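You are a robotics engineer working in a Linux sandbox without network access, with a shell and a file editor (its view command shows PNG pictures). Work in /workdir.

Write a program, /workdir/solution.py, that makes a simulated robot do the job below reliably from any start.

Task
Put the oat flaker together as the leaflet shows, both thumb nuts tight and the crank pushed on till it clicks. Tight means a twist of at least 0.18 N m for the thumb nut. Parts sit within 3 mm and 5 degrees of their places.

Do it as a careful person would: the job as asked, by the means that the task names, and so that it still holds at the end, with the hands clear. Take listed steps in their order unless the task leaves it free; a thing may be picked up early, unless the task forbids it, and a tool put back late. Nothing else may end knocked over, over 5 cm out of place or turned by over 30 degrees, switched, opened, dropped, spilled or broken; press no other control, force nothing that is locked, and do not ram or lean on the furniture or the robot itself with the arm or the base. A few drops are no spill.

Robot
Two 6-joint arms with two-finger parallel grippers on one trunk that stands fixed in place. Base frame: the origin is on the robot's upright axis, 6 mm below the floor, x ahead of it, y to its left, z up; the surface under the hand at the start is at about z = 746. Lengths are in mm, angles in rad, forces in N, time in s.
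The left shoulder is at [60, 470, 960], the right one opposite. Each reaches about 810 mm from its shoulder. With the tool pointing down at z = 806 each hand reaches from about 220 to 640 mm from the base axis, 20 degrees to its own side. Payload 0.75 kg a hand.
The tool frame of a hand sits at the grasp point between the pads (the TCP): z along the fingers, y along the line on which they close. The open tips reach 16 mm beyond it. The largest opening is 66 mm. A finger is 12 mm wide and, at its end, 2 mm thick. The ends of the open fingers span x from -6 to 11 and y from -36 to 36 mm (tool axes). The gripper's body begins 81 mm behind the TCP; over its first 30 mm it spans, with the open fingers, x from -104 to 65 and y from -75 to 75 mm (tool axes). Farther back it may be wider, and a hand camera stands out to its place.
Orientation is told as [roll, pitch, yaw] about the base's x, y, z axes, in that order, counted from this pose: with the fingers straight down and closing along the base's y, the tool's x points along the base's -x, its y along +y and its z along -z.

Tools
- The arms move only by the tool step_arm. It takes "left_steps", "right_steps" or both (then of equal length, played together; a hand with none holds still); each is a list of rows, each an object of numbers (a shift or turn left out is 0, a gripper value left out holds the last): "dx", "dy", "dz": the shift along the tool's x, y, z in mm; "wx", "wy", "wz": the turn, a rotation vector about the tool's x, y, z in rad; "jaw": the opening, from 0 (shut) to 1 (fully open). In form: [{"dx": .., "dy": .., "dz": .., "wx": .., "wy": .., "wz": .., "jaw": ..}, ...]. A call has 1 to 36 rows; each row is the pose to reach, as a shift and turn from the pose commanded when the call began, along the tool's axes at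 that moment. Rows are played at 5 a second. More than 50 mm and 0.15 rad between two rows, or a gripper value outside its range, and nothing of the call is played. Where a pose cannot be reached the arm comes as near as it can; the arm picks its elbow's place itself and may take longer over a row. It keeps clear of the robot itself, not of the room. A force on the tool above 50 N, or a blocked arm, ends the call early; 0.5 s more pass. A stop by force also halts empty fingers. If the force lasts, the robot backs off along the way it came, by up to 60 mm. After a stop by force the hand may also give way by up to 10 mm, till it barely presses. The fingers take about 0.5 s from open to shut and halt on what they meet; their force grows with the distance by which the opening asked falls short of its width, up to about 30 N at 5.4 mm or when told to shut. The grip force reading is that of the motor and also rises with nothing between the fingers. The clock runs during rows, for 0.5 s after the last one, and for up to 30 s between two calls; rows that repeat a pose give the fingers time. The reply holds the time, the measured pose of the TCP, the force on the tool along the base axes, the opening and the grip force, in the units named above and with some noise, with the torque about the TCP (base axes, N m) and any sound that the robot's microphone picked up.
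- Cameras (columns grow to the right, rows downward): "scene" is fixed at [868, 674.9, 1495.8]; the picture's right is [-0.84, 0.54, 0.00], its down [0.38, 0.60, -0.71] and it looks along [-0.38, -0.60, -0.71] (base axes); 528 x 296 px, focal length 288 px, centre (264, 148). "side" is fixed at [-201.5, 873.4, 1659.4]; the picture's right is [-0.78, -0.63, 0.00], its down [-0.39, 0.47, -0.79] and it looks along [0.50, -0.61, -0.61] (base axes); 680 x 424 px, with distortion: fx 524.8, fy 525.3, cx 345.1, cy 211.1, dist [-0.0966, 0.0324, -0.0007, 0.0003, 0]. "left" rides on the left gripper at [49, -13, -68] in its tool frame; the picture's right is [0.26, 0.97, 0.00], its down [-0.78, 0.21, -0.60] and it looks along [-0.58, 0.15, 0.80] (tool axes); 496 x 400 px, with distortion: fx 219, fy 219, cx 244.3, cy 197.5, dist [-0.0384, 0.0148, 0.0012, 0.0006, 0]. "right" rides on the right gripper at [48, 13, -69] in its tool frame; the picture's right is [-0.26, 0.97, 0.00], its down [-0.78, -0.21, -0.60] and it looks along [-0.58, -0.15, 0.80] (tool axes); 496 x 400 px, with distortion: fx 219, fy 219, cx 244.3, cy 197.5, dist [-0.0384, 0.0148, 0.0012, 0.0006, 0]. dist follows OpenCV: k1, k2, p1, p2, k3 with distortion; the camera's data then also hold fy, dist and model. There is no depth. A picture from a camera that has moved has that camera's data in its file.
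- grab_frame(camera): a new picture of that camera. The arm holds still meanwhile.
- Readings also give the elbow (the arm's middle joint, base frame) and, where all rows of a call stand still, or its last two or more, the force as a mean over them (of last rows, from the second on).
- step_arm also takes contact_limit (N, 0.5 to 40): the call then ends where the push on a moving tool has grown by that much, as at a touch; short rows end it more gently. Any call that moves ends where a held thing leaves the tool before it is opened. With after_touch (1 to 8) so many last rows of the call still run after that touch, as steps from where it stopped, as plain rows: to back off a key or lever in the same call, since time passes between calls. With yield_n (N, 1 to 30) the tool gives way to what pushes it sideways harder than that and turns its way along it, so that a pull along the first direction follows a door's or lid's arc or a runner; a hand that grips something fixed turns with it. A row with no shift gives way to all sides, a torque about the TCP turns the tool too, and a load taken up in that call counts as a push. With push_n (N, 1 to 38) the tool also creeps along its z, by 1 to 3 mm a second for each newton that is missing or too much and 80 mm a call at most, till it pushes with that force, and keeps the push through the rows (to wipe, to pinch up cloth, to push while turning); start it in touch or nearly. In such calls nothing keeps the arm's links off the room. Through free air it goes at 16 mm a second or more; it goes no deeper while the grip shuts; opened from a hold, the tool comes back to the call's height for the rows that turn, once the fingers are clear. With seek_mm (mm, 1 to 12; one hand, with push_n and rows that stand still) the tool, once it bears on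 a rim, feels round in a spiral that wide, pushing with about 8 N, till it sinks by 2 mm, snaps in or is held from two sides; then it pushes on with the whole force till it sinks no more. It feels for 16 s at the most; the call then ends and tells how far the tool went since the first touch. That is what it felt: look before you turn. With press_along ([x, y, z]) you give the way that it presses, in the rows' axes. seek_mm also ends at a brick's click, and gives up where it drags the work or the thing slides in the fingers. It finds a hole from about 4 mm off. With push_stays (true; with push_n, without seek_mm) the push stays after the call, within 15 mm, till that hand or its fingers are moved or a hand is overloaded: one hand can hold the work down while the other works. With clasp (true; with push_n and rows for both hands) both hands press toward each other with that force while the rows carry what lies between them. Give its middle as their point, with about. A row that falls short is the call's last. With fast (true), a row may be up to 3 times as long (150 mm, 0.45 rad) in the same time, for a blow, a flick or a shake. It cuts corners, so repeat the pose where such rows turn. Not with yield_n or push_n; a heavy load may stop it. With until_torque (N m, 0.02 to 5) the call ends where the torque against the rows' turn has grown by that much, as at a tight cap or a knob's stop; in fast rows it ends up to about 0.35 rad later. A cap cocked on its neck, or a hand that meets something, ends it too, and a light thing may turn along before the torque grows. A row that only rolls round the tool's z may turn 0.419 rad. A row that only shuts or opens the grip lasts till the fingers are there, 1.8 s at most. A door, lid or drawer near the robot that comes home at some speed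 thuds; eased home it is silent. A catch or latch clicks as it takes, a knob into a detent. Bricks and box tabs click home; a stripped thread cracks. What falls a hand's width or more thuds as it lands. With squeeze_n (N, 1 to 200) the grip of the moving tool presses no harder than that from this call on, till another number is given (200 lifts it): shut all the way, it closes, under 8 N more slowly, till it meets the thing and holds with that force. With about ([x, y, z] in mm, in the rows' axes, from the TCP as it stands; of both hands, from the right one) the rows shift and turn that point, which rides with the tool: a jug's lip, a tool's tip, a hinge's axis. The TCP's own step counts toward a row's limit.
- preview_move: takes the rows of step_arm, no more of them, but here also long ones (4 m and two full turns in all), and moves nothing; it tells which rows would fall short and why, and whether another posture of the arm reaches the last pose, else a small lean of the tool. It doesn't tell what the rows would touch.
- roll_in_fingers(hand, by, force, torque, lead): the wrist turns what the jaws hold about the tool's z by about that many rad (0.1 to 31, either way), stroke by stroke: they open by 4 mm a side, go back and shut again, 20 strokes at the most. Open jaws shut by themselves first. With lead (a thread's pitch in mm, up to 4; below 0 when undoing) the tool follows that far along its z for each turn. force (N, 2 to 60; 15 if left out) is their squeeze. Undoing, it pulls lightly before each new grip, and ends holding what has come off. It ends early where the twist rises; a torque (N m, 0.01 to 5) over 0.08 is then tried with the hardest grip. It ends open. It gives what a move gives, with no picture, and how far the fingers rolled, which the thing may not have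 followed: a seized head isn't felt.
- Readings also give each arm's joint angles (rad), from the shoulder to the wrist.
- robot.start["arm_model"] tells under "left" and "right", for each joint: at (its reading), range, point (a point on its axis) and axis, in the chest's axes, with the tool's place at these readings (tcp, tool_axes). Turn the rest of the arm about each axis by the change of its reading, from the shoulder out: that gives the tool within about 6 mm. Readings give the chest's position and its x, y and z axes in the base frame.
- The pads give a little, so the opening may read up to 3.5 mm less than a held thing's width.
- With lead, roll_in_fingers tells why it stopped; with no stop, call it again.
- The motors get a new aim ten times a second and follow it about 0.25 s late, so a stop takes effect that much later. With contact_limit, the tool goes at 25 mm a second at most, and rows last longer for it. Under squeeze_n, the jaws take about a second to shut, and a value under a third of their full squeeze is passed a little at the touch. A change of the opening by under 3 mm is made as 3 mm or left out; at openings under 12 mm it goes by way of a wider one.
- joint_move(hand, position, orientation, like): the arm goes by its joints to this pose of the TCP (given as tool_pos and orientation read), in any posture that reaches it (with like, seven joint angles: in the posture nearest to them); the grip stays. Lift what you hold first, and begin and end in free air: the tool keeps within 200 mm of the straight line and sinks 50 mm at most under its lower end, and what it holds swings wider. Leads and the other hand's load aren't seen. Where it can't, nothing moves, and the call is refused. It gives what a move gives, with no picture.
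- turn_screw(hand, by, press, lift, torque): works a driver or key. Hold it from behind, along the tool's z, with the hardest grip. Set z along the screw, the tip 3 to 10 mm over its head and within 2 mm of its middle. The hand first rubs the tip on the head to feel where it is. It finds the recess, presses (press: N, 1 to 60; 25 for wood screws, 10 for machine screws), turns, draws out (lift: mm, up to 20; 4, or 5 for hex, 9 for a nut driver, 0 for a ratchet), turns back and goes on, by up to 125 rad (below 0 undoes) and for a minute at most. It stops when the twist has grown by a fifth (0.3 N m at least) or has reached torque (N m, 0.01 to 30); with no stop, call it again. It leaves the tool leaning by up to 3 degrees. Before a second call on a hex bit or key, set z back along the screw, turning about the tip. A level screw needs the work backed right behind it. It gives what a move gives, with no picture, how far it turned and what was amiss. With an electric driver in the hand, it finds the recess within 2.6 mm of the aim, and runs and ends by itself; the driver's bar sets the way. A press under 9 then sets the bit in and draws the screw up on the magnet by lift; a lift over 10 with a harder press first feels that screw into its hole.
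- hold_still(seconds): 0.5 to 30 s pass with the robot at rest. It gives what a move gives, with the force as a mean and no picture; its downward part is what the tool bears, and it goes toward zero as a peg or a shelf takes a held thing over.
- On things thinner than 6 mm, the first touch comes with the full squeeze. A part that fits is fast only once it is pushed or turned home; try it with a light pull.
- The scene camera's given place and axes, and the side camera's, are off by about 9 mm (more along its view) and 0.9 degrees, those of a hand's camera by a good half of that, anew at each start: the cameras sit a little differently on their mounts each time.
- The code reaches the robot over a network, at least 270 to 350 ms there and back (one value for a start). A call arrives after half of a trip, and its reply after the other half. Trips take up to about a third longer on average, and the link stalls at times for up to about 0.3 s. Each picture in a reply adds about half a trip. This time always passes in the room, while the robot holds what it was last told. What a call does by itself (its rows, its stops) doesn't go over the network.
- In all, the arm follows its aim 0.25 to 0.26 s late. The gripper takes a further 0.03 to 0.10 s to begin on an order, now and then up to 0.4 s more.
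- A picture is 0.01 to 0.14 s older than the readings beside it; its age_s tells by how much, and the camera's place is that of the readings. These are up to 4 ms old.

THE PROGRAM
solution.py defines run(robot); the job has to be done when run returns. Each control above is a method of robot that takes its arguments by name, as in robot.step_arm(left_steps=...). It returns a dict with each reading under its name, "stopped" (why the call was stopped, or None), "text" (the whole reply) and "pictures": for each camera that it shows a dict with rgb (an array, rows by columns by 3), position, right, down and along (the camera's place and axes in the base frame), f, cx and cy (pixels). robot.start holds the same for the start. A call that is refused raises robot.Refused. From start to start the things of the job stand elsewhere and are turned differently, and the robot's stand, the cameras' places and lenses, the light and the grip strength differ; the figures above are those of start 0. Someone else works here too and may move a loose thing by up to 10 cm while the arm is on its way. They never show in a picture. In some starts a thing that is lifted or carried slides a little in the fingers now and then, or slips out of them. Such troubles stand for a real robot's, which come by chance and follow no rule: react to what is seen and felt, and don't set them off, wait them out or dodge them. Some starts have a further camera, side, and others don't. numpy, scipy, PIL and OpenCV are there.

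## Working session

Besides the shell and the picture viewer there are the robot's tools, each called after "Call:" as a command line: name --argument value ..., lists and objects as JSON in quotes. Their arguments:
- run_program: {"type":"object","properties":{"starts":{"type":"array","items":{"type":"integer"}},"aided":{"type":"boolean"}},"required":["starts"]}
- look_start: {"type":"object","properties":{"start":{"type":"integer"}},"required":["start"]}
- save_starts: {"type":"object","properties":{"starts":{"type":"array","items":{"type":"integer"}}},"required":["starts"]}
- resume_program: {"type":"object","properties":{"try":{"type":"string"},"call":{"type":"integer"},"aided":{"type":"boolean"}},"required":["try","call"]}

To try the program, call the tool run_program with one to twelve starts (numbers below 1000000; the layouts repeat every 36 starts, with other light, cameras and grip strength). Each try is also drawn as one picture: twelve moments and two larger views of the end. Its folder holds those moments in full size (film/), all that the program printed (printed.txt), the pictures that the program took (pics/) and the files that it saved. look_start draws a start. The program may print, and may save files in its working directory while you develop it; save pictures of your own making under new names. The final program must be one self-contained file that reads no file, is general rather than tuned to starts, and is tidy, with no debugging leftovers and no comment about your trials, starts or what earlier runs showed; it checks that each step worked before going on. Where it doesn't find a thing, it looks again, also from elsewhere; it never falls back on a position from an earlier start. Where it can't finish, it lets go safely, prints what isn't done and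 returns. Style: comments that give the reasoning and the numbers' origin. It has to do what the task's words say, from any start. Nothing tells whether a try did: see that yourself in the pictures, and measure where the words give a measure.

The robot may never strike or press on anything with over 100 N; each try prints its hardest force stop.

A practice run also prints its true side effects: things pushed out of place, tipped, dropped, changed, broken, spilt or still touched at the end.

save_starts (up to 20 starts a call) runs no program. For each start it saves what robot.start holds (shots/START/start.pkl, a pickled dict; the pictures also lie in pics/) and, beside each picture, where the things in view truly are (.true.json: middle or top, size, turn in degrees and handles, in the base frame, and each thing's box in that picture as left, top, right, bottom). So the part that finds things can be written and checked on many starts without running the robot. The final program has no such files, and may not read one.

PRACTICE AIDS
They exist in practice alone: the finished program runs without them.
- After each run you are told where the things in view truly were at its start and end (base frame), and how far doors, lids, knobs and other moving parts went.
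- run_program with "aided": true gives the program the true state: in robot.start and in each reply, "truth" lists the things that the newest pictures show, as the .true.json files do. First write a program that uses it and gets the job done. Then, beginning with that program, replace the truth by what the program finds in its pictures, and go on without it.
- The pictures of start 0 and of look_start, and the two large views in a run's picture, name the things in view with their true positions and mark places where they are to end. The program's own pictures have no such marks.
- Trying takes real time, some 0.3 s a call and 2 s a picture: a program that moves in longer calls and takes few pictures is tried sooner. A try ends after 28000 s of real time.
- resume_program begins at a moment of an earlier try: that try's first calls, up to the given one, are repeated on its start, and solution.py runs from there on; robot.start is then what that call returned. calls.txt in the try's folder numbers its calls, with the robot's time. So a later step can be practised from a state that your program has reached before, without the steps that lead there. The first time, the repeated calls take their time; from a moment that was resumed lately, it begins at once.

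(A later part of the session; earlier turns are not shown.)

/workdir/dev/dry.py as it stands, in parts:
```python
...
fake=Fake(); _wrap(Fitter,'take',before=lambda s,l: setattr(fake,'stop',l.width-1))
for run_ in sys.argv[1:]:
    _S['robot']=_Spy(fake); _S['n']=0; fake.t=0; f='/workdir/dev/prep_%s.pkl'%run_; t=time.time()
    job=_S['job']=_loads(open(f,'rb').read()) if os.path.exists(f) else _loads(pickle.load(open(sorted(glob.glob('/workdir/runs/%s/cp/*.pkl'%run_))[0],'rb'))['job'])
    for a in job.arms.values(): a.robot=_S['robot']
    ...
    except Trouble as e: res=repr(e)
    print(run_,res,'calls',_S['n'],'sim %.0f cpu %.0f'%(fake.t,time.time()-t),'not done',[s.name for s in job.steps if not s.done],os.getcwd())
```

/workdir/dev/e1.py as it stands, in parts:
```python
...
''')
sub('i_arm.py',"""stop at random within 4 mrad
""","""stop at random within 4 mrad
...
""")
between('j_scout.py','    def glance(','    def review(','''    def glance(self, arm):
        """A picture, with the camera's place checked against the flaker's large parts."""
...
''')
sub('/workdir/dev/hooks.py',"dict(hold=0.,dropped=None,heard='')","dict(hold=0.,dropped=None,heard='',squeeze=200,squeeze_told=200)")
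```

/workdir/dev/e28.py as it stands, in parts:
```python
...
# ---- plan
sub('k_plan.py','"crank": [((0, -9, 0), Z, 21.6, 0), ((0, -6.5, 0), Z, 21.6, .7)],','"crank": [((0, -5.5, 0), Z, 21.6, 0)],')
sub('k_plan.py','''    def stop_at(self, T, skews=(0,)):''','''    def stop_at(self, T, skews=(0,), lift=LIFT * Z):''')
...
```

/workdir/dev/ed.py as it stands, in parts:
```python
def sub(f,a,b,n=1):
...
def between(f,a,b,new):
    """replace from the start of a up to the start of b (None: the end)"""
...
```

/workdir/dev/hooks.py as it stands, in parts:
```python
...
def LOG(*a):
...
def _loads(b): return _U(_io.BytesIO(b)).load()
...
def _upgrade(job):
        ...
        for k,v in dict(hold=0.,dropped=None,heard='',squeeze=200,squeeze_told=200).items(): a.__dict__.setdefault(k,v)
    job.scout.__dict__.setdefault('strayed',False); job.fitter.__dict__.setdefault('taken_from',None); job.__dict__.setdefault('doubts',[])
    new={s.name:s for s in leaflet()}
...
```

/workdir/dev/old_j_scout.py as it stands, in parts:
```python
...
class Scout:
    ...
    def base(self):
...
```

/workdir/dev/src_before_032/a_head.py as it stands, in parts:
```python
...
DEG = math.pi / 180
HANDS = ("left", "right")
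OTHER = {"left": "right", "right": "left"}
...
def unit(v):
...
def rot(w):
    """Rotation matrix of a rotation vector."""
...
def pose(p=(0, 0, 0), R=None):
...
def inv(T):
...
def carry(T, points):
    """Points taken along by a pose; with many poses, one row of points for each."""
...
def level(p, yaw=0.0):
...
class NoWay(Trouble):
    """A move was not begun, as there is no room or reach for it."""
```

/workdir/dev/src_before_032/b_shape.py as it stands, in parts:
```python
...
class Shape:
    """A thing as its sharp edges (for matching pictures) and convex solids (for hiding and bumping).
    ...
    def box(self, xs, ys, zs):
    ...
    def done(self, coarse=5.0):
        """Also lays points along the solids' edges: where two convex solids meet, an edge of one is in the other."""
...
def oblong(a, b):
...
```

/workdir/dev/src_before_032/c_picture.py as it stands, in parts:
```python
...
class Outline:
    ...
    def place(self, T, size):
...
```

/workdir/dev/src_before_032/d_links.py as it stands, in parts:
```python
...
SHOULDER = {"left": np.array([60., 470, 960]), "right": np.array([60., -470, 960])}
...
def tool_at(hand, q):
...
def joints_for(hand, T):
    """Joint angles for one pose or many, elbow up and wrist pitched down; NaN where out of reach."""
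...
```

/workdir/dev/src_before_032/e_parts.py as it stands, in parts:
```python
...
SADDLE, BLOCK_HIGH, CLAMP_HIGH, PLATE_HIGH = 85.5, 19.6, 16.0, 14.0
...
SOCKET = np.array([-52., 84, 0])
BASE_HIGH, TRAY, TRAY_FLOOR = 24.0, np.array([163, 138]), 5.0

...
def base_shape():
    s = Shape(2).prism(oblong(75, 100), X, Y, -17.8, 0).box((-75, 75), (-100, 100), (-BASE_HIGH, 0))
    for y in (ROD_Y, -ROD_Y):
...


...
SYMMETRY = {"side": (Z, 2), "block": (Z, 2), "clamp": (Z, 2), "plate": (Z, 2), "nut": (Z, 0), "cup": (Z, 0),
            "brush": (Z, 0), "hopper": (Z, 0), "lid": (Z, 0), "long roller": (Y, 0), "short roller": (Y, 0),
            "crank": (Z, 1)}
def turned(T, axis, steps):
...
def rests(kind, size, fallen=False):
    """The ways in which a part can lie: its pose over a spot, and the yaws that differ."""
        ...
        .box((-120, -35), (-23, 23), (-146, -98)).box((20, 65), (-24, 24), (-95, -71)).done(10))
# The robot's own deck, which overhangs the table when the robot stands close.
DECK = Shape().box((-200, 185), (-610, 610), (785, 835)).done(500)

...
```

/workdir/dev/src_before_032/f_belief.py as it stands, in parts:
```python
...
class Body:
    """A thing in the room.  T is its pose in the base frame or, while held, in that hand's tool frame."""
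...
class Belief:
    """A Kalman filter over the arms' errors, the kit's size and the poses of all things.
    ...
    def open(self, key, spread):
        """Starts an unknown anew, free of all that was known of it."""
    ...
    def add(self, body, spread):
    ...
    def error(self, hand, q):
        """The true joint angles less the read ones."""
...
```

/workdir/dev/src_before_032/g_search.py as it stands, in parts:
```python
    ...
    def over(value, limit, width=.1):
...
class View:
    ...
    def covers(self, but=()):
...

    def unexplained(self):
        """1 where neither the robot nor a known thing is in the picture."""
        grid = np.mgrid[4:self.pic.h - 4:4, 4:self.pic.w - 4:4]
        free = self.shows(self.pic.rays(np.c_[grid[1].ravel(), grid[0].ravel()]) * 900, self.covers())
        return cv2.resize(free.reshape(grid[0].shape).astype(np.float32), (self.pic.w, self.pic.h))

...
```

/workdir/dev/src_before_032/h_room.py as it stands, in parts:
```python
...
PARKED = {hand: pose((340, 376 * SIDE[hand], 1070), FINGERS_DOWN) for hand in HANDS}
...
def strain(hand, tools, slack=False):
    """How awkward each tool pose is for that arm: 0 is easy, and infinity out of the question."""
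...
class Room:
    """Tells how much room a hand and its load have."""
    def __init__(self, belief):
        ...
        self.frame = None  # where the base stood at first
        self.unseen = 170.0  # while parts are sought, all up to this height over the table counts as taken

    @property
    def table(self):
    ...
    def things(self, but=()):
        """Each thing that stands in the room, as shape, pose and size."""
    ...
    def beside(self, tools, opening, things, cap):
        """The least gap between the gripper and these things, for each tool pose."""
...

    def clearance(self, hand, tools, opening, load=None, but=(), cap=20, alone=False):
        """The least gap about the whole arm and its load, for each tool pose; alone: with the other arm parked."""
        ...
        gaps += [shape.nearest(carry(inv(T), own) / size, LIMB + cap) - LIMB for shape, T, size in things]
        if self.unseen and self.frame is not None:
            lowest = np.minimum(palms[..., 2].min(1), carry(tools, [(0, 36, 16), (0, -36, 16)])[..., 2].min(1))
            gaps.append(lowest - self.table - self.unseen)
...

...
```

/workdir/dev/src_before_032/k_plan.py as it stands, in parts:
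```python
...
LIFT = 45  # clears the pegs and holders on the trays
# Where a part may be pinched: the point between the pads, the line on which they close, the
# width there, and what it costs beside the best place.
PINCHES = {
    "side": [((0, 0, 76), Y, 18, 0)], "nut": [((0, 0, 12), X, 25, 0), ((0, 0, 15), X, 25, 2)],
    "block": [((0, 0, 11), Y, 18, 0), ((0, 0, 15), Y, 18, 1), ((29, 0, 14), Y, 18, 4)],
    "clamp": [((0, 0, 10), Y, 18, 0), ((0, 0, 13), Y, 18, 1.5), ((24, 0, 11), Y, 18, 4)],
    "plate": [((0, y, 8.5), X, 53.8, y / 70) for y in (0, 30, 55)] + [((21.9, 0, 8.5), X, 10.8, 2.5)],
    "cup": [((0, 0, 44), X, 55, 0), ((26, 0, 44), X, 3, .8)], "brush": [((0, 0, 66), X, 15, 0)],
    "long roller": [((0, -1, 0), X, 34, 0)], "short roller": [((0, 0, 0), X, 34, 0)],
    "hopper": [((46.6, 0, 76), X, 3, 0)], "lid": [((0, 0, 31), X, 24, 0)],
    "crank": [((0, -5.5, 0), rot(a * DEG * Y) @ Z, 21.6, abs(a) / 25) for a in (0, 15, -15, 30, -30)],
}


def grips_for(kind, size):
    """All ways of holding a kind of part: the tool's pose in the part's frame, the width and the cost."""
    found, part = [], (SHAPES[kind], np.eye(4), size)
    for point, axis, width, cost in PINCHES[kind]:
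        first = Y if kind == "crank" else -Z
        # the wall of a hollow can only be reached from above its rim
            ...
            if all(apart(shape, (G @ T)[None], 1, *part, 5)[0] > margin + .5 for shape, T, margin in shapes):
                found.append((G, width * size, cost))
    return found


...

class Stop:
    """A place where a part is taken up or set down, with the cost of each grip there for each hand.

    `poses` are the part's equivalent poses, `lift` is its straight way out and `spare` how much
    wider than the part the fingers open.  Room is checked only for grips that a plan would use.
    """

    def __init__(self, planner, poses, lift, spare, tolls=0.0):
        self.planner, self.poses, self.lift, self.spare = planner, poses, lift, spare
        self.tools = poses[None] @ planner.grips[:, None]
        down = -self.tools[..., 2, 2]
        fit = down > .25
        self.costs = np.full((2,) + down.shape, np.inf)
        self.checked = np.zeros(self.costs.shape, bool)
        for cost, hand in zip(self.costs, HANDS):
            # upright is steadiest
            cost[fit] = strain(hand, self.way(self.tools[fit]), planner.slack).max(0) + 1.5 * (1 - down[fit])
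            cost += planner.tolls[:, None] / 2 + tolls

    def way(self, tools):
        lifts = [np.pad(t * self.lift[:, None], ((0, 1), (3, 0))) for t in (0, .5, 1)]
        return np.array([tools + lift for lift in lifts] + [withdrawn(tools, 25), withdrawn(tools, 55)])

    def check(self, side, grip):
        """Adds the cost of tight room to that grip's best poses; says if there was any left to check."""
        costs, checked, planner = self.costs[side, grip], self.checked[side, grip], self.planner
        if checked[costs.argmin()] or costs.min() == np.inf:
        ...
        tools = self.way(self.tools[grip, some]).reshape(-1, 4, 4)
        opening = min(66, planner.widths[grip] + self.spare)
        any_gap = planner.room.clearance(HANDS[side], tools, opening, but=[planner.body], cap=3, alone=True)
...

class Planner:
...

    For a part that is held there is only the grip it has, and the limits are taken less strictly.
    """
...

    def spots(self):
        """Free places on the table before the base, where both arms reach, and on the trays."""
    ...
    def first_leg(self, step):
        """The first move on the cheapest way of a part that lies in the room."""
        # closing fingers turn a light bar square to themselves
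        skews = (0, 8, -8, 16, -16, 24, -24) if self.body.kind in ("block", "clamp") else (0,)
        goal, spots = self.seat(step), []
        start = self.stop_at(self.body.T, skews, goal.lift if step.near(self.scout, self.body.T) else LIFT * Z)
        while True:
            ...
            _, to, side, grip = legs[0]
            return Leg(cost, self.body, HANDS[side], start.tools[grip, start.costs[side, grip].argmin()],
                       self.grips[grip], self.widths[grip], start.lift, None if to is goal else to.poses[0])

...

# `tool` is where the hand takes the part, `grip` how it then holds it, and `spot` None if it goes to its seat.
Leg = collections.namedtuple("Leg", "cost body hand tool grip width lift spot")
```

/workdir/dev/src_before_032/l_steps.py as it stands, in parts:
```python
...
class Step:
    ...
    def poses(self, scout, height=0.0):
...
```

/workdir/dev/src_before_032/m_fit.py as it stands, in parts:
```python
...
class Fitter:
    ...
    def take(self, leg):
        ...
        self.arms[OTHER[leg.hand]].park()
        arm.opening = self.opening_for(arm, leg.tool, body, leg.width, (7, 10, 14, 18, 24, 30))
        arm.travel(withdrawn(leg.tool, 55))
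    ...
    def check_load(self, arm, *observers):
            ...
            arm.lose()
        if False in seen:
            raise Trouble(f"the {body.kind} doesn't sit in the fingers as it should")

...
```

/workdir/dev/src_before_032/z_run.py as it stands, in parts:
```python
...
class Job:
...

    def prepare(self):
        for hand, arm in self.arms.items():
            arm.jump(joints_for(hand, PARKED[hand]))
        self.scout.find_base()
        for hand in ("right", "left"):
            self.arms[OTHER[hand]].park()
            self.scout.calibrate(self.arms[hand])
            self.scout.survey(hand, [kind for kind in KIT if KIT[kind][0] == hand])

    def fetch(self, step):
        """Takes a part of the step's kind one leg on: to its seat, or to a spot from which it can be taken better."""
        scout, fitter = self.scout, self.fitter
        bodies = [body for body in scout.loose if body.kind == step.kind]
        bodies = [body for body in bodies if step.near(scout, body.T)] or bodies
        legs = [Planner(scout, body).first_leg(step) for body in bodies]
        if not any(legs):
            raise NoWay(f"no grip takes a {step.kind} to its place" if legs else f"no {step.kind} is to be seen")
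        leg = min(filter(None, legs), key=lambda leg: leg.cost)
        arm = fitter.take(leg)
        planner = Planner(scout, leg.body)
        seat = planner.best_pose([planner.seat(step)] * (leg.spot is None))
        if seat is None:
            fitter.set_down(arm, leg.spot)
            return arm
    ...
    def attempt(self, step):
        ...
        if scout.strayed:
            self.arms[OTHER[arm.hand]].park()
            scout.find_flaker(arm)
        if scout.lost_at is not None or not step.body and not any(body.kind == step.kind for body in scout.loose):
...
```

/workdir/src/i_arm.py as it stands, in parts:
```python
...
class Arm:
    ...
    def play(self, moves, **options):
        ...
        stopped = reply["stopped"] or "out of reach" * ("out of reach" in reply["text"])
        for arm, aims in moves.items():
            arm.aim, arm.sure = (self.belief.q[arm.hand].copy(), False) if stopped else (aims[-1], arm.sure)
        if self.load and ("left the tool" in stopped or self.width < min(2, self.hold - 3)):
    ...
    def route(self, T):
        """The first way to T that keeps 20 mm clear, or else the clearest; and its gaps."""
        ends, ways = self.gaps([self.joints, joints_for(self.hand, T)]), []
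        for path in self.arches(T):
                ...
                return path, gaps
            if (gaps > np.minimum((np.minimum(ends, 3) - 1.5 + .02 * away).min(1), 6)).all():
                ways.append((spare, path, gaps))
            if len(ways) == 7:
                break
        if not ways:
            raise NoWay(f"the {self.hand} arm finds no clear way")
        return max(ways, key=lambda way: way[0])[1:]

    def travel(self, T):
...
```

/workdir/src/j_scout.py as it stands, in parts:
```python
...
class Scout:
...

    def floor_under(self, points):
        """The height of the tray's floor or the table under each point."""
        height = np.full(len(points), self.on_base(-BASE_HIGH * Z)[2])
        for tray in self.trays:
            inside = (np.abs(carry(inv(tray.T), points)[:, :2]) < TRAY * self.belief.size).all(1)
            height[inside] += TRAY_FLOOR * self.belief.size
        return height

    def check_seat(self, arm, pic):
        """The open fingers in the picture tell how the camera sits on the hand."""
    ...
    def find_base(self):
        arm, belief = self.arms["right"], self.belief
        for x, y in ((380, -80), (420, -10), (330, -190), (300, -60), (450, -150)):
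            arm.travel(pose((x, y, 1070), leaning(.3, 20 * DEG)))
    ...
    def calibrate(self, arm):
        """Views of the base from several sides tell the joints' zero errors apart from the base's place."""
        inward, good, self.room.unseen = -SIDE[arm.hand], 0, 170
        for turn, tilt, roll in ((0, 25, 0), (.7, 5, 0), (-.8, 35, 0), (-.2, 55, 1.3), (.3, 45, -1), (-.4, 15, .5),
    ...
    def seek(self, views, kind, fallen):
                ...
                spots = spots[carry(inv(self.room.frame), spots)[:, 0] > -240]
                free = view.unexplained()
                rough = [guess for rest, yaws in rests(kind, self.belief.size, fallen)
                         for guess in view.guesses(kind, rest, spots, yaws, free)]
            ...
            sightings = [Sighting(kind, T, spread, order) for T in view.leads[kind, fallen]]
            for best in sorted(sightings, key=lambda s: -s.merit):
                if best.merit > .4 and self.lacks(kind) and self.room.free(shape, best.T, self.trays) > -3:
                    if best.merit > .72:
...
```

```bash
cd /workdir/dev; sed -n '/^class Sighting/,$p' ../src/g_search.py; cat > e2.py <<'E'
from ed import *
# --- the robot's own body
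sub('e_parts.py','''# The robot's own deck, which overhangs the table when the robot stands close.
DECK = Shape().box((-200, 185), (-610, 610), (785, 835)).done(500)''','''# The robot's own deck, which overhangs the table when the robot stands close, and the arms' feet on it.
DECK = (Shape().box((-200, 185), (-610, 610), (785, 835)).box((0, 145), (405, 535), (835, 1000))
        .box((0, 145), (-535, -405), (835, 1000)).done(500))''')
sub('h_room.py','''counts as taken
''','''counts as taken
        self.shyness = 5.0  # how far the robot keeps the hand, as it reads it, from its own deck
''')
sub('h_room.py','''        if self.unseen and self.frame is not None:
''','''        gaps.append(self.leeway(hand, tools, opening))
        if self.unseen and self.frame is not None:
''')
sub('h_room.py','''    def clearance(self,''','''    def leeway(self, hand, tools, opening):
        """Above 0 for each true tool pose that the robot, going by its readings, will take to be clear of itself."""
        deck, result, q = self.things()[-1:], np.full(len(tools), 99.0), joints_for(hand, tools)
        near = (self.beside(tools, opening, deck, 60) < 60) & np.isfinite(q).all(1)
        if near.any():
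            read = np.array([tool_at(hand, true - self.belief.error(hand, true)) for true in q[near]])
            result[near] = 3 * (self.beside(read, opening, deck, 60) - self.shyness)
        return result

    def clearance(self,''')
sub('i_arm.py','''        for arm, aims in moves.items():
            arm.aim, arm.sure =''','''        self.room.shyness += 5 * ("robot's body" in reply["text"])
        for arm, aims in moves.items():
            arm.aim, arm.sure =''')
sub('j_scout.py','((380, -80), (420, -10), (330, -190), (300, -60), (450, -150))','((370, -85), (300, -130), (340, -20), (400, -200), (450, -150), (300, -60))')
# --- grips
between('k_plan.py','# Where a part may be pinched','def grips_for','''# Where a part may be pinched: the point between the pads, the line on which they close, the
# width there, and what it costs beside the best place.  The dearest are for parts that have fallen over.
PINCHES = {
    "side": [((0, 0, 76), Y, 18, 0), ((46, 0, 105), Y, 18, 6), ((46, 0, 50), Y, 18, 6), ((46, 0, 100), X, 18.2, 6)],
    "nut": [((0, 0, 12), X, 25, 0), ((0, 0, 15), X, 25, 2)],
    "block": [((0, 0, 11), Y, 18, 0), ((0, 0, 15), Y, 18, 1), ((29, 0, 14), Y, 18, 5), ((0, 0, 9.8), Z, BLOCK_HIGH, 5)],
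    "clamp": [((0, 0, 10), Y, 18, 0), ((0, 0, 13), Y, 18, 1.5), ((24, 0, 11), Y, 18, 4), ((0, 0, 8), Z, CLAMP_HIGH, 5)],
    "plate": [((0, y, 8.5), X, 53.8, y / 70) for y in (0, 30, 55)] + [((21.9, 0, 8.5), X, 10.8, 2.5)],
    "cup": [((0, 0, 44), X, 55, 0), ((26, 0, 44), X, 3, .8)], "brush": [((0, 0, 66), X, 15, 0)],
    "long roller": [((0, -1, 0), X, 34, 0)], "short roller": [((0, 0, 0), X, 34, 0)],
    "hopper": [((46.6, 0, 76), X, 3, 0)], "lid": [((0, 0, 31), X, 24, 0)],
    "crank": [((0, -5.5, 0), rot(a * DEG * Y) @ Z, 21.6, abs(a) / 25) for a in (0, 15, -15, 30, -30)]
    + [((0, -36, -72), Z, 21.6, 3)],
}


''')
between('k_plan.py','class Stop:','    def way(self','''class Stop:
    """A place where a part is taken up or set down, with the cost of each grip there for each hand.

    `poses` are the part's equivalent poses, `lift` is its straight way out and `spare` how much
    wider than the part the fingers open.  Closing fingers turn a loose part square to themselves,
    so the hand may come askew by one of the `twists`.  Room is checked only for grips that a plan would use.
    """

    def __init__(self, planner, poses, lift, spare, twists=(0 * Z,)):
        self.planner, self.poses, self.lift, self.spare = planner, poses, lift, spare
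        square = poses[None] @ planner.grips[:, None] @ pose(PAD)
        self.tools = np.tile(square, (1, len(twists), 1, 1))
        self.tools[..., :3, :3] = np.concatenate([rot(twist) @ square[..., :3, :3] for twist in twists], 1)
        self.tools = self.tools @ pose(-PAD)
        skews = np.repeat(np.linalg.norm(twists, axis=1), len(poses))
        self.spans = planner.widths[:, None] + 16 * skews
        down = -self.tools[..., 2, 2]
        fit = down > .25
        self.costs = np.full((2,) + down.shape, np.inf)
        self.checked = np.zeros(self.costs.shape, bool)
        for cost, hand in zip(self.costs, HANDS):
            # upright is steadiest
            cost[fit] = strain(hand, self.way(self.tools[fit]), planner.slack).max(0) + 1.5 * (1 - down[fit])
            cost += planner.tolls[:, None] / 2 + skews / (8 * DEG)

''')
sub('k_plan.py','planner.widths[grip] + self.spare)','self.spans[grip, some].max() + self.spare)')
between('k_plan.py','    For a part that is held there is only','    def spots(self)','''    For a part that is held there is only the grip it has.  Then, and if `bold`, the limits are taken less strictly.
    """

    REGRIP = 3.0  # the cost of setting a part down and taking it anew

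    def __init__(self, scout, body, bold=False):
        self.scout, self.room, self.body, self.size = scout, scout.room, body, scout.belief.size
        self.slack = bold or bool(body.hand)
        grips = [(inv(body.T), scout.belief.jaws[body.hand], 0)] if body.hand else grips_for(body.kind, self.size)
        self.grips, self.widths, self.tolls = (np.array(column) for column in zip(*grips))
        self.neighbours = [(b.shape, b.T, self.size) for b in scout.loose if b is not body]

    def stop_at(self, T, twists=(0 * Z,), lift=LIFT * Z):
        return Stop(self, turned(T, *SYMMETRY[self.body.kind]), lift, 10, twists)

    def twists(self):
        """A light bar turns readily on the table.  If need be any part is turned, or tipped toward a shoulder."""
        skews = (0, 8, -8, 16, -16, 24, -24) if self.slack or self.body.kind in ("block", "clamp") else (0,)
        tips = [a * unit(np.cross(self.body.T[:3, 3] - SHOULDER[hand], Z)) for hand in HANDS for a in (10, 20)]
        return [(a * Z + tip) * DEG for a in skews[:1 + 6 * SYMMETRY[self.body.kind][1]] for tip in [0] + tips * self.slack]

    def seat(self, step):
        stop = Stop(self, *step.ends(self.scout), 4)
        if step.kind == "crank":
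            # it is pushed by its hub, and the left hand has to hold against that
            stop.costs[HANDS.index("left")] = stop.costs[:, self.grips[:, 2, 3] < -40] = np.inf
        return stop

''')
sub('k_plan.py','''        # closing fingers turn a light bar square to themselves
        skews = (0, 8, -8, 16, -16, 24, -24) if self.body.kind in ("block", "clamp") else (0,)
''','')
sub('k_plan.py','self.stop_at(self.body.T, skews,','self.stop_at(self.body.T, self.twists(),')
sub('k_plan.py','''            return Leg(cost, self.body, HANDS[side], start.tools[grip, start.costs[side, grip].argmin()],
                       self.grips[grip], self.widths[grip], start.lift,''','''            best = grip, start.costs[side, grip].argmin()
            return Leg(cost, self.body, HANDS[side], start.tools[best], self.grips[grip], self.widths[grip],
                       start.spans[best], start.lift,''')
sub('k_plan.py','''`grip` how it then holds it, and `spot` None if it goes to its seat.''','''`span` how wide that is to the open fingers, `grip`
# how it then holds it, and `spot` None if it goes to its seat.''')
sub('k_plan.py','grip width lift spot','grip width span lift spot')
sub('m_fit.py','self.opening_for(arm, leg.tool, body, leg.width,','self.opening_for(arm, leg.tool, body, leg.span,')
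between('z_run.py','        legs = [Planner(scout, body)','        leg = min(','''        legs = [Planner(scout, body).first_leg(step) for body in bodies]
        if not any(legs):
            legs = [Planner(scout, body, bold=True).first_leg(step) for body in bodies]
        if not any(legs):
            # they may have been seen wrongly
            for body in bodies:
                scout.forget(body)
            raise NoWay(f"no grip takes a {step.kind} to its place" if legs else f"no {step.kind} is to be seen")
''')
sub('/workdir/dev/hooks.py',"job.scout.__dict__.setdefault('strayed',False);","job.scout.__dict__.setdefault('strayed',False); job.room.__dict__.setdefault('shyness',5.);")
E
python e2.py
cat > synth.py <<'E'
# exec'd: synth(n, robot) -> a prepared Job from the true layout
def synth(n,robot=None,seed=0):
    import json,glob
    rng=np.random.default_rng(1000*seed+n); th={}
    for f in glob.glob('/workdir/shots/%d/pics/*.true.json'%n):
        for t in json.load(open(f))['things']: th[t['name'],tuple(t['centre'])]=t
    job=Job.__new__(Job); B=job.belief=Belief(); job.room=Room(B); job.arms={h:Arm(robot,B,job.room,h) for h in HANDS}; S=job.scout=Scout(B,job.room,job.arms)
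    job.fitter,job.steps,job.doubts=Fitter(S),leaflet(),[]
    k=B.x[B.slots['size']]=json.load(open('/workdir/dev/scales.json'))[n]*.9627
    for h,a in job.arms.items(): B.q[h]=joints_for(h,PARKED[h]); a.aim=B.q[h].copy(); a.sure=True; B.x[B.slots['zero',h]]=rng.normal(size=6)*[.015,.012,.012,.03,.03,.03]
    w=open('/workdir/dev/bases.txt').read().split('\n')[n].split(); table=float(w[-1]); sp=(1,1,1,.01,.01,.01)
    names={'flaker side':'side','bearing block':'block','bearing clamp':'clamp','flake cup':'cup','top plate':'plate','flaker brush':'brush','hopper lid':'lid','thumb nut':'nut'}
    for t in th.values():
        if t['name']=='flaker brush': table=t['foot_top_z'][0]-TRAY_FLOOR*k
    S.base=B.add(Body('base',level((float(w[2]),float(w[3]),table+BASE_HIGH*k),float(w[6])*DEG)),sp); job.room.frame=S.base.T; job.room.unseen=0
    for t in th.values():
        kind=names.get(t['name'],t['name']); yaw=(t['yaw']+(180 if 'roller' in kind else 0 if kind=='crank' else 90))*DEG
        T=level((*t['centre'][:2],t['foot_top_z'][0]),yaw)@rests(kind,k)[0][0]
        if 'roller' in kind: T[2,3]=t['centre'][2]
        B.add(Body(kind,T),sp)
        if kind=='brush': B.add(Body('left tray',level((*t['centre'][:2],table),yaw)@pose(np.array([27,-22,0])*k)),sp)
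        if kind=='short roller': ry=yaw
    h=S.of_kind('hopper')[0].T; B.add(Body('right tray',level((*h[:2,3],table),ry)@pose(np.array([-95,-72,0])*k)),sp)
    return job
E
python - <<'E'
s=open('dry.py').read()
s=s.replace("for run_ in sys.argv[1:]:","exec(open('/workdir/dev/synth.py').read())\n_wrap(Fitter,'take',before=lambda s,l: _S['legs'].append((round(l.cost,1),l.body.kind)))\nfor run_ in sys.argv[1:]:\n    _S['legs']=[]; LOG('=====',run_)")
s=s.replace("job=_S['job']=_loads(open","job=_S['job']=synth(int(run_)%36,None,int(run_)//36) if run_.isdigit() else _loads(open")
s=s.replace("'not done',[s.name for s in job.steps if not s.done],os.getcwd())","'legs',len(_S['legs']),[(float(c),k) for c,k in _S['legs'] if c>7],'NOT DONE '*any(not s.done for s in job.steps),*[s.name for s in job.steps if not s.done][:1],os.getcwd()*any(not s.done for s in job.steps),flush=True)")
open('dry.py','w').write(s)
E
./mk.sh && echo built; (timeout 560 python dry.py $(seq 0 2 35) > /tmp/a.txt 2>&1 &); timeout 560 python dry.py $(seq 1 2 35); sleep 10; cat /tmp/a.txt
```

```text
class Sighting:
    """A thing's pose as several views have it together, and how well they bear it out.

    A look-alike in one picture, such as a nut for the brush seen from above, fails in the others.
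    """

    CAMERA = np.diag(np.array([1.2, 1.2, 1.2, .004, .004, .004]) ** 2)  # what the arm's play leaves open

    def __init__(self, kind, T, spread, views, but=()):
        self.kind, shape, P, tally = kind, SHAPES[kind], np.diag(np.square(spread)), [np.zeros(3)]
        for view in views:
            match = view.match(shape, T, P + self.CAMERA, but)
            if match.seen > .2:
                # a view counts by how much of the thing it shows
                tally.append(min(match.seen, 1) ** 2 * np.array([1, match.all_round, view.paint(kind, match, but)]))
                if match.share > .6 * LOOKS[kind][2]:
                    R = both(view.camera[:3, :3])
                    info = R @ match.info[:6, :6] @ R.T
                    info = np.linalg.solve(np.eye(6) + info @ self.CAMERA, info)
                    P = np.linalg.solve(np.eye(6) + P @ info, P)
                    T = nudge(T, P @ info @ gap(view.camera @ match.T, T))
        self.T, self.weight = T, np.sum(tally, 0)[0]
        self.share, self.paint = np.sum(tally, 0)[1:] / max(self.weight, 1e-6)
        # little seen is little proof
        self.merit = (self.share / LOOKS[kind][2] - .17 / max(self.weight, .1)) * (self.paint > LOOKS[kind][1])
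        if "roller" in kind:
            ends = [np.mean([b for view in views for b in view.streaks(T, y)] or [np.nan]) for y in (-81, 81)]
            if ends[1] > .5 or (ends[0] < .5 if kind == "long roller" else ends[0] > .5):
                self.merit = 0


def spots_about(centre, half, step):
    grid = np.mgrid[-half[0]:half[0] + 1:step, -half[1]:half[1] + 1:step].reshape(2, -1).T
    return carry(centre, np.c_[grid, np.zeros(len(grid))])


built
1 ok calls 73 sim 210 cpu 7 legs 4 [] NOT DONE  left block /tmp/dry6037
3 ok calls 86 sim 250 cpu 8 legs 5 [] NOT DONE  left block /tmp/dry6037
5 ok calls 73 sim 212 cpu 6 legs 4 [] NOT DONE  left block /tmp/dry6037
7 ok calls 73 sim 213 cpu 8 legs 4 [] NOT DONE  left block /tmp/dry6037
9 ok calls 74 sim 217 cpu 9 legs 4 [] NOT DONE  left block /tmp/dry6037
11 ok calls 74 sim 215 cpu 7 legs 4 [] NOT DONE  left block /tmp/dry6037
13 ok calls 76 sim 222 cpu 7 legs 4 [] NOT DONE  left block /tmp/dry6037
15 ok calls 75 sim 218 cpu 7 legs 4 [] NOT DONE  left block /tmp/dry6037
17 ok calls 76 sim 222 cpu 7 legs 4 [] NOT DONE  left block /tmp/dry6037
19 ok calls 76 sim 226 cpu 9 legs 4 [] NOT DONE  left block /tmp/dry6037
21 ok calls 74 sim 210 cpu 7 legs 4 [] NOT DONE  left block /tmp/dry6037
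23 ok calls 74 sim 210 cpu 8 legs 4 [] NOT DONE  left block /tmp/dry6037
25 ok calls 101 sim 302 cpu 9 legs 6 [] NOT DONE  left block /tmp/dry6037
27 ok calls 85 sim 240 cpu 8 legs 5 [] NOT DONE  left block /tmp/dry6037
29 ok calls 88 sim 251 cpu 7 legs 5 [] NOT DONE  left block /tmp/dry6037
31 ok calls 98 sim 283 cpu 6 legs 6 [] NOT DONE  left block /tmp/dry6037
33 ok calls 74 sim 217 cpu 9 legs 4 [] NOT DONE  left block /tmp/dry6037
35 ok calls 74 sim 218 cpu 10 legs 4 [] NOT DONE  left block /tmp/dry6037
0 ok calls 74 sim 212 cpu 8 legs 4 [] NOT DONE  left block /tmp/dry6038
2 ok calls 86 sim 248 cpu 7 legs 5 [] NOT DONE  left block /tmp/dry6038
4 ok calls 96 sim 274 cpu 6 legs 6 [] NOT DONE  left block /tmp/dry6038
6 ok calls 97 sim 291 cpu 8 legs 6 [] NOT DONE  left block /tmp/dry6038
8 ok calls 73 sim 210 cpu 8 legs 4 [] NOT DONE  left block /tmp/dry6038
10 ok calls 74 sim 213 cpu 7 legs 4 [] NOT DONE  left block /tmp/dry6038
12 ok calls 75 sim 226 cpu 7 legs 4 [] NOT DONE  left block /tmp/dry6038
14 ok calls 73 sim 205 cpu 9 legs 4 [] NOT DONE  left block /tmp/dry6038
16 ok calls 75 sim 218 cpu 7 legs 4 [] NOT DONE  left block /tmp/dry6038
18 ok calls 76 sim 219 cpu 7 legs 4 [] NOT DONE  left block /tmp/dry6038
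20 ok calls 63 sim 187 cpu 7 legs 3 [] NOT DONE  left block /tmp/dry6038
22 ok calls 97 sim 272 cpu 6 legs 6 [] NOT DONE  left block /tmp/dry6038
24 ok calls 100 sim 284 cpu 8 legs 6 [] NOT DONE  left block /tmp/dry6038
26 ok calls 77 sim 224 cpu 9 legs 4 [] NOT DONE  left block /tmp/dry6038
28 ok calls 73 sim 213 cpu 7 legs 4 [] NOT DONE  left block /tmp/dry6038
30 ok calls 74 sim 211 cpu 7 legs 4 [] NOT DONE  left block /tmp/dry6038
32 ok calls 96 sim 277 cpu 7 legs 6 [] NOT DONE  left block /tmp/dry6038
34 ok calls 73 sim 216 cpu 7 legs 4 [] NOT DONE  left block /tmp/dry6038
```

```bash
grep -E "TAKE|TROUBLE|Error|FORGET" /tmp/dry6037/log.txt | head -8 | cut -c1-200; grep -m1 -A12 "BUG" /tmp/dry6037/log.txt | tail -6
```

```text
   0    0.0 TAKE cup left cost 1.3 tilt 38 w 53.4 spot None
  15   48.3 TAKE side left cost 1.7 tilt 30 w 17.5 spot None
  38  110.2 TAKE side left cost 3.7 tilt 0 w 17.5 spot [371.  94. 733.]
  48  140.8 TAKE side right cost 0.7 tilt 38 w 17.5 spot None
  72  206.6 BUG Error  *part, 5)[0] > margin + .5 for shape, T, margin in shapes):
    raise LinAlgError("Singular matrix")
numpy.linalg.LinAlgError: Singular matrix
  72  206.6 TROUBLE bug
           ~~~~~~~~~~~~~^^^
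    ainv = _umath_linalg.inv(a, signature=signature)
    raise LinAlgError("Singular matrix")
numpy.linalg.LinAlgError: Singular matrix
```

```bash
cd /workdir/dev; cat > e3.py <<'E'
from ed import *
sub('k_plan.py','first = Y if kind == "crank" else -Z','first = Y if axis[2] else -Z')
sub('j_scout.py','''            for best in sorted(sightings, key=lambda s: -s.merit):
''','''            # some parts look much the same upside down, which is far less likely
            up = rests(kind, 1)[0][0][2, :3]
            for best in sorted(sightings, key=lambda s: .15 * (s.T[2, :3] @ up < .7) - s.merit):
''')
between('j_scout.py','    def floor_under(','    def check_seat','''    def floor_under(self, points):
        """The height of the table, a tray's floor or the base under each point."""
        size, height = self.belief.size, np.zeros(len(points))
        for body, half, high in [(tray, TRAY, TRAY_FLOOR) for tray in self.trays] + [(self.base, BASE, BASE_HIGH)]:
            height[(np.abs(carry(inv(body.T), points)[:, :2]) < half * size).all(1)] = high
        return self.base.T[2, 3] + (height - BASE_HIGH) * size

''')
sub('e_parts.py','BASE_HIGH, TRAY, TRAY_FLOOR = 24.0, np.array([163, 138]), 5.0','''BASE, BASE_HIGH = np.array([75, 100]), 24.0
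TRAY, TRAY_FLOOR = np.array([163, 138]), 5.0''')
sub('e_parts.py','oblong(75, 100)','oblong(*BASE)')
sub('j_scout.py','''                free = view.unexplained()
''','''                free = view.unexplained([self.base] * fallen)
''')
sub('g_search.py','def unexplained(self):','def unexplained(self, but=()):')
sub('g_search.py','* 900, self.covers())','* 900, self.covers(but))')
between('z_run.py','    def prepare(self):','    def fetch(','''    def prepare(self):
        scout = self.scout
        for hand, arm in self.arms.items():
            arm.jump(joints_for(hand, PARKED[hand]))
        self.persist(scout.find_base)
        for hand in ("right", "left"):
            self.persist(scout.calibrate, self.arms[hand])
            self.persist(scout.survey, hand, [kind for kind in KIT if KIT[kind][0] == hand])

    @staticmethod
    def persist(look, *arguments):
        for _ in range(2):
            with contextlib.suppress(Trouble):
                return look(*arguments)
        return look(*arguments)

''')
sub('j_scout.py','''        inward, good, self.room.unseen =''','''        self.arms[OTHER[arm.hand]].park()
        inward, good, self.room.unseen =''')
E
python e3.py; ./mk.sh && echo built; (timeout 570 python dry.py $(seq 0 2 35) > /tmp/a.txt 2>&1 &); timeout 570 python dry.py $(seq 1 2 35); sleep 3; cat /tmp/a.txt
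```

```text
built
1 ok calls 632 sim 1876 cpu 32 legs 19 []  
3 ok calls 659 sim 1940 cpu 44 legs 23 [(12.3, 'block')]  
5 ok calls 621 sim 1834 cpu 41 legs 19 [(12.4, 'block')]  
7 ok calls 608 sim 1852 cpu 38 legs 19 []  
9 ok calls 624 sim 1837 cpu 33 legs 19 []  
11 ok calls 617 sim 1798 cpu 31 legs 18 []  
13 ok calls 620 sim 1817 cpu 31 legs 19 []  
15 ok calls 618 sim 1811 cpu 34 legs 19 []  
17 ok calls 616 sim 1797 cpu 36 legs 18 []  
19 ok calls 627 sim 1864 cpu 39 legs 19 []  
21 ok calls 664 sim 1980 cpu 31 legs 19 [(7.4, 'clamp')]  
23 ok calls 619 sim 1807 cpu 30 legs 19 []  
25 ok calls 700 sim 2090 cpu 34 legs 24 []  
27 ok calls 637 sim 1865 cpu 62 legs 21 []  
29 ok calls 639 sim 1885 cpu 39 legs 21 []  
0 ok calls 646 sim 1932 cpu 33 legs 19 []  
2 ok calls 651 sim 1910 cpu 52 legs 22 []  
4 ok calls 681 sim 2026 cpu 45 legs 25 []  
6 ok calls 687 sim 2059 cpu 48 legs 24 [(10.4, 'clamp')]  
8 ok calls 637 sim 1893 cpu 34 legs 19 []  
10 ok calls 617 sim 1818 cpu 34 legs 19 []  
12 ok calls 576 sim 1721 cpu 39 legs 24 [] NOT DONE  crank /tmp/dry6084
14 ok calls 602 sim 1746 cpu 33 legs 18 []  
16 ok calls 624 sim 1863 cpu 37 legs 19 []  
18 ok calls 625 sim 1844 cpu 33 legs 19 []  
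20 ok calls 602 sim 1772 cpu 29 legs 17 []  
22 ok calls 672 sim 1969 cpu 43 legs 24 [(7.3, 'clamp')]  
24 ok calls 677 sim 1988 cpu 41 legs 24 [(9.0, 'block')]  
26 ok calls 622 sim 1847 cpu 31 legs 19 []  
```

```bash
cd /workdir/dev; (timeout 570 python dry.py 28 30 31 32 33 34 35 > /tmp/a.txt 2>&1 &); awk '/=====/{n=$4} /TROUBLE/{print n,$0}' /tmp/dry608[3-5]/log.txt | cut -c1-120 | awk '{k=$1 $5 $6 $7 $8; if(s[k]++<2) print}'; grep -B12 -m2 UNSEEN ../runs/031_start20/log.txt | grep -v move| cut -c1-150 | tail -14
```

```text
12  576 1720.8 TROUBLE the right arm finds no clear way
12  576 1720.8 TROUBLE the right arm finds no clear way
 195  458.8   match block* share 0.41 len 687 seen 0.90 sur 0.5 [ 1.05  0.12 -1.11] [-0.31 -3.28 -1.09]
 195  458.8   match block* share 0.41 len 695 seen 0.90 sur 0.3 [ 1.05  0.11 -1.15] [-0.37 -3.29 -1.1 ]
 195  458.8 UNSEEN block [None, None, None]
--
 715 1907.0 PIC 170 left
 715 1907.0   TRUTH flaker brush [362.0, 374.0, 798.0] yaw -77.00 tilt 0 [742.0, 855.0]
 715 1907.0   match brush share 0.42 len 147 seen 0.99 sur 0.5 [-0.   -0.03 -0.18] [-0.04  0.12  0.01]
 718 1912.9   grip left 0.0 -> 13.3
 720 1915.6 PIC 171 left
 720 1915.6   TRUTH flaker brush [361.0, 373.0, 842.0] yaw -77.00 tilt 1 [785.0, 898.0]
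 720 1915.6   match brush* share 0.23 len 202 seen 0.98 sur 1.2 [ 0.31 -0.14 -1.6 ] [ 0.21 -0.36  0.06]
 720 1915.6   match brush* share 0.22 len 210 seen 0.98 sur 0.5 [ 1.06  0.06 -1.88] [ 0.28 -0.72 -0.01]
 720 1915.6   match brush* share 0.28 len 200 seen 0.98 sur 0.3 [ 2.2   1.52 -2.06] [ 1.03 -1.31 -0.05]
 720 1915.6 UNSEEN brush [False, False, False]
```

```bash
cd /workdir/dev; python sh.py 031_start20 170,171 1.5 2; awk '/=====/{n=$4} n==12' /tmp/dry6084/log.txt | grep -m8 -E "TAKE crank|NOROUTE" | cut -c1-160;  awk '/=====/{n=$4} n==12' /tmp/dry6084/log.txt | grep -m1 "NOROUTE q"
```

```text
 576 1720.8 TAKE crank right cost 1.7 tilt 15 w 20.7 spot None
 576 1720.8    NOROUTE 2 1.2 hand-furniture (all 1.2) at [ 402. -365.  828.]
 576 1720.8    NOROUTE 70 1.2 hand-furniture (all 1.2) at [ 402. -365.  923.]
 576 1720.8    NOROUTE 74 1.2 hand-furniture (all 1.2) at [ 402. -365.  923.]
 576 1720.8    NOROUTE 85 1.2 hand-furniture (all 1.2) at [ 402. -365. 1045.]
 576 1720.8    NOROUTE 88 1.2 hand-furniture (all 1.2) at [ 402. -365. 1038.]
 576 1720.8    NOROUTE 101 1.2 hand-furniture (all 1.2) at [ 402. -365. 1064.]
 576 1720.8    NOROUTE 101 1.2 hand-furniture (all 1.2) at [ 402. -365. 1183.]
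 576 1720.8    NOROUTE q [ 0.85  0.56  0.99  0.09  0.8  -0.13] [0.15 0.28 2.06 0.36 0.83 1.3 ]
```

View /workdir/dev/m.png

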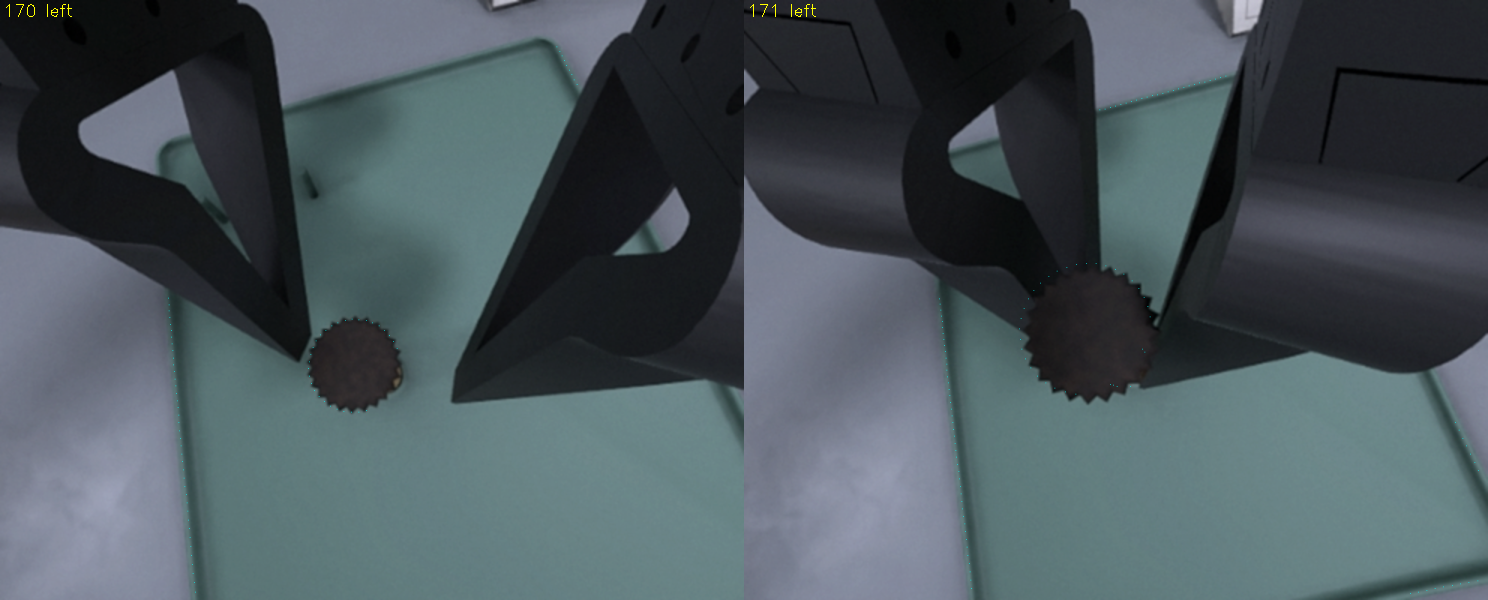

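```bash
cd /workdir/dev; cat /tmp/a.txt; cat > e4.py <<'E'
from ed import *
sub('k_plan.py','''                found.append((G, width * size, cost))
''','''                # seen end on, the brush is only a ragged tuft
                end_on = kind == "brush" and abs(unit(carry(G, (48, 0, -70)) - carry(G, PAD))[2]) > .94
                found.append((G, width * size, cost + 2.5 * end_on))
''')
sub('m_fit.py','        if False in seen:\n','        if False in seen and body.kind != "brush":\n')
sub('i_arm.py','''            if (gaps > np.minimum((np.minimum(ends, 3) - 1.5 + .02 * away).min(1), 6)).all():
                ways.append((spare, path, gaps))
            if len(ways) == 7:
                break
        if not ways:
''','''            if (gaps > np.minimum((np.minimum(ends, 3) - 1.5 + .02 * away).min(1), 6)).all():
                ways.append((spare, path, gaps))
            elif gaps.min() > min(ends.min(), 3) - 1.5:
                narrow.append((np.minimum(gaps - 6, 0).sum(), path, gaps))
            if len(ways) == 7:
                break
        if not (ways := ways or narrow):
''')
sub('i_arm.py',"ends, ways = self.gaps([self.joints, joints_for(self.hand, T)]), []","ends, ways, narrow = self.gaps([self.joints, joints_for(self.hand, T)]), [], []")
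E
python e4.py; cd ..; awk '/CHECKPOINT attempt crank/{c++} c==1' runs/031_start21/log.txt | grep -v "match [abd-z]\|PIC" | sed -n '/BRACE/,$p' | cut -c1-190 | head -48
```

```text
 746 1997.4 BRACE [ 1.17  2.47 -0.17] [ 0.06 -0.96 -0.26]
 747 1998.9   move right v6 to [545.  -84.8 851.6] err [-1.1  0.   0.1] [-0.1  0.1  0.4] w 19.8 F [-13.3, -12.1, 1.0]
 748 1998.9   TRUTH crank [582.0, -105.0, 851.0] yaw 5.00 tilt 90 [829.0, 872.0]
 748 1998.9   match crank* share 0.63 len 757 seen 0.81 sur 0.7 [-0.13  0.03 -0.08] [-0.04 -0.28 -0.1 ]
 748 1998.9   load [-2.58  0.15 12.1 ] doubt [0.27 0.17 0.47 0.28 0.28 0.18]
 749 2001.0   move right v6 to [546.2 -83.3 851.2] err [-0.8 -0.6 -0.3] [-0.2 -0.  -0.2] w 19.8 F [-12.6, -9.3, -0.4]
 750 2003.5   move right v2 to [546.5 -74.1 851.8] err [0.1 0.6 0.3] [ 0.3  0.1 -0. ] w 19.8 F [-12.8, -10.9, -0.5]
 751 2005.5   move right v2 to [546.1 -69.3 851.8] err [0.1 0.5 0.3] [0.2 0.  0.3] w 19.8 F [-12.8, -11.6, -0.1]
 751 2005.5 ENTRY crank 0 depth 5.7/5.7/10.5 of 10.0
 752 2007.2   move right v2 to [546.1 -66.4 852. ] err [0.3 0.3 0.5] [ 0.2 -0.1  0.3] w 19.8 F [-9.1, -9.0, 1.0]
 753 2009.1 PRESS 5 1.76 19.80
 754 2011.0 PRESS 8 1.66 19.80
 755 2012.8 PRESS 11 1.67 19.80
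 756 2014.7 PRESS 14 1.77 19.80
 757 2016.3 TEXT step_arm stopped in row 5 (left hand): the arm was blocked (hand on something outside); the commanded pose is now the measured one
 757 2016.3 PRESS 17 1.84 19.80
 758 2017.9 TEXT step_arm stopped in row 4 (left hand): the arm was blocked (hand on something outside); the commanded pose is now the measured one
 758 2017.9 PRESS 20 1.96 19.80
 759 2019.5 TEXT step_arm stopped in row 4 (left hand): the arm was blocked (hand on something outside); the commanded pose is now the measured one
 759 2019.5 PRESS 23 2.32 19.80
 760 2021.1 TEXT step_arm stopped in row 4 (left hand): the arm was blocked (hand on something outside); the commanded pose is now the measured one
 760 2021.1 PRESS 26 2.27 19.80
 761 2022.7 TEXT step_arm stopped in row 4 (left hand): the arm was blocked (hand on something outside); the commanded pose is now the measured one
 761 2022.7 PRESS 29 2.39 19.80
 762 2024.2 TEXT step_arm stopped in row 4 (left hand): the arm was blocked (hand on something outside); the commanded pose is now the measured one
 762 2024.2 PRESS 32 2.51 19.80
 763 2025.7 TEXT step_arm stopped in row 4 (right hand): the arm was blocked (hand on something outside); the commanded pose is now the measured one
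 763 2025.7 PRESS 35 2.23 19.80
 764 2028.0   move left v6 to [540.8 114.2 867. ] err [ 5.9  0.2 14.8] [-0.9 -1.7  0.4] w 0.0 F [12.2, -4.5, -7.7]
 765 2033.3   move left v42 to [ 338.4  381.  1075.4] err [-1.6  5.   5.4] [-1.2 -1.7  0.7] w 0.0 F [6.4, -2.1, 3.4]
 767 2034.4   TRUTH crank [587.0, -85.0, 852.0] yaw 6.00 tilt 90 [831.0, 874.0]
 767 2034.4   match crank* share 0.62 len 752 seen 0.81 sur 1.2 [-0.03 -0.09 -0.02] [0.29 0.1  0.85]
 767 2034.4   load [-2.49  0.19 12.08] doubt [0.26 0.17 0.46 0.27 0.27 0.17]
 768 2037.9   move right v2 to [550.9 -72.9 853.8] err [-0.8  4.7  2.3] [0.1 0.3 0.1] w 19.8 F [19.4, 16.8, -8.3]
 768 2037.9 PULL 9.99
 768 2037.9 TROUBLE the crank doesn't click
 769 2040.0   grip left 10.0 -> 10.0
 770 2042.5   move right v4 to [556.  -87.4 868.4] err [ 2.9  5.6 14.6] [ 1.3 -0.8  0. ] w 19.8 F [15.4, 12.5, -3.7]
 771 2047.5   move right v28 to [417.5  -2.7 804.4] err [ 4.   8.8 16.4] [ 1.3 -1.1 -0.2] w 19.8 F [0.4, 1.8, 3.6]
 773 2048.6   TRUTH crank [432.0, -41.0, 788.0] yaw -30.00 tilt 91 [777.0, 800.0]
 773 2048.6   match crank* share 0.61 len 757 seen 0.83 sur 0.8 [ 0.03  0.08 -0.16] [-0.14  0.6   0.16]
 773 2048.6   load [-2.53  0.21 12.25] doubt [0.26 0.17 0.45 0.27 0.27 0.17]
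 774 2052.2   move right v6 to [413.3 -10.2 757.9] err [-0.   1.4 -0.3] [ 0.4  0.1 -0.1] w 19.8 F [0.9, 2.0, 2.9]
 775 2054.0   move right v3 to [413.3 -10.6 754.3] err [-0.   1.   3.1] [ 0.2  0.  -0.1] w 19.8 F [-6.2, -7.1, 6.8]
 776 2055.7   grip right 31.8 -> 31.7
 777 2058.9   move right v6 to [408.4 -16.9 802.3] err [-0.3  0.6 -2.4] [-0.2  0.2  0.2] w 31.8 F [7.3, 10.8, -5.2]
 778 2058.9   TRUTH crank [428.0, -52.0, 744.0] yaw -28.00 tilt 90 [733.0, 754.0]
 778 2058.9   match crank share 0.68 len 647 seen 1.00 sur 3.9 [-2.77 -3.32 -0.42] [ 0.47 -0.2   1.63]
```

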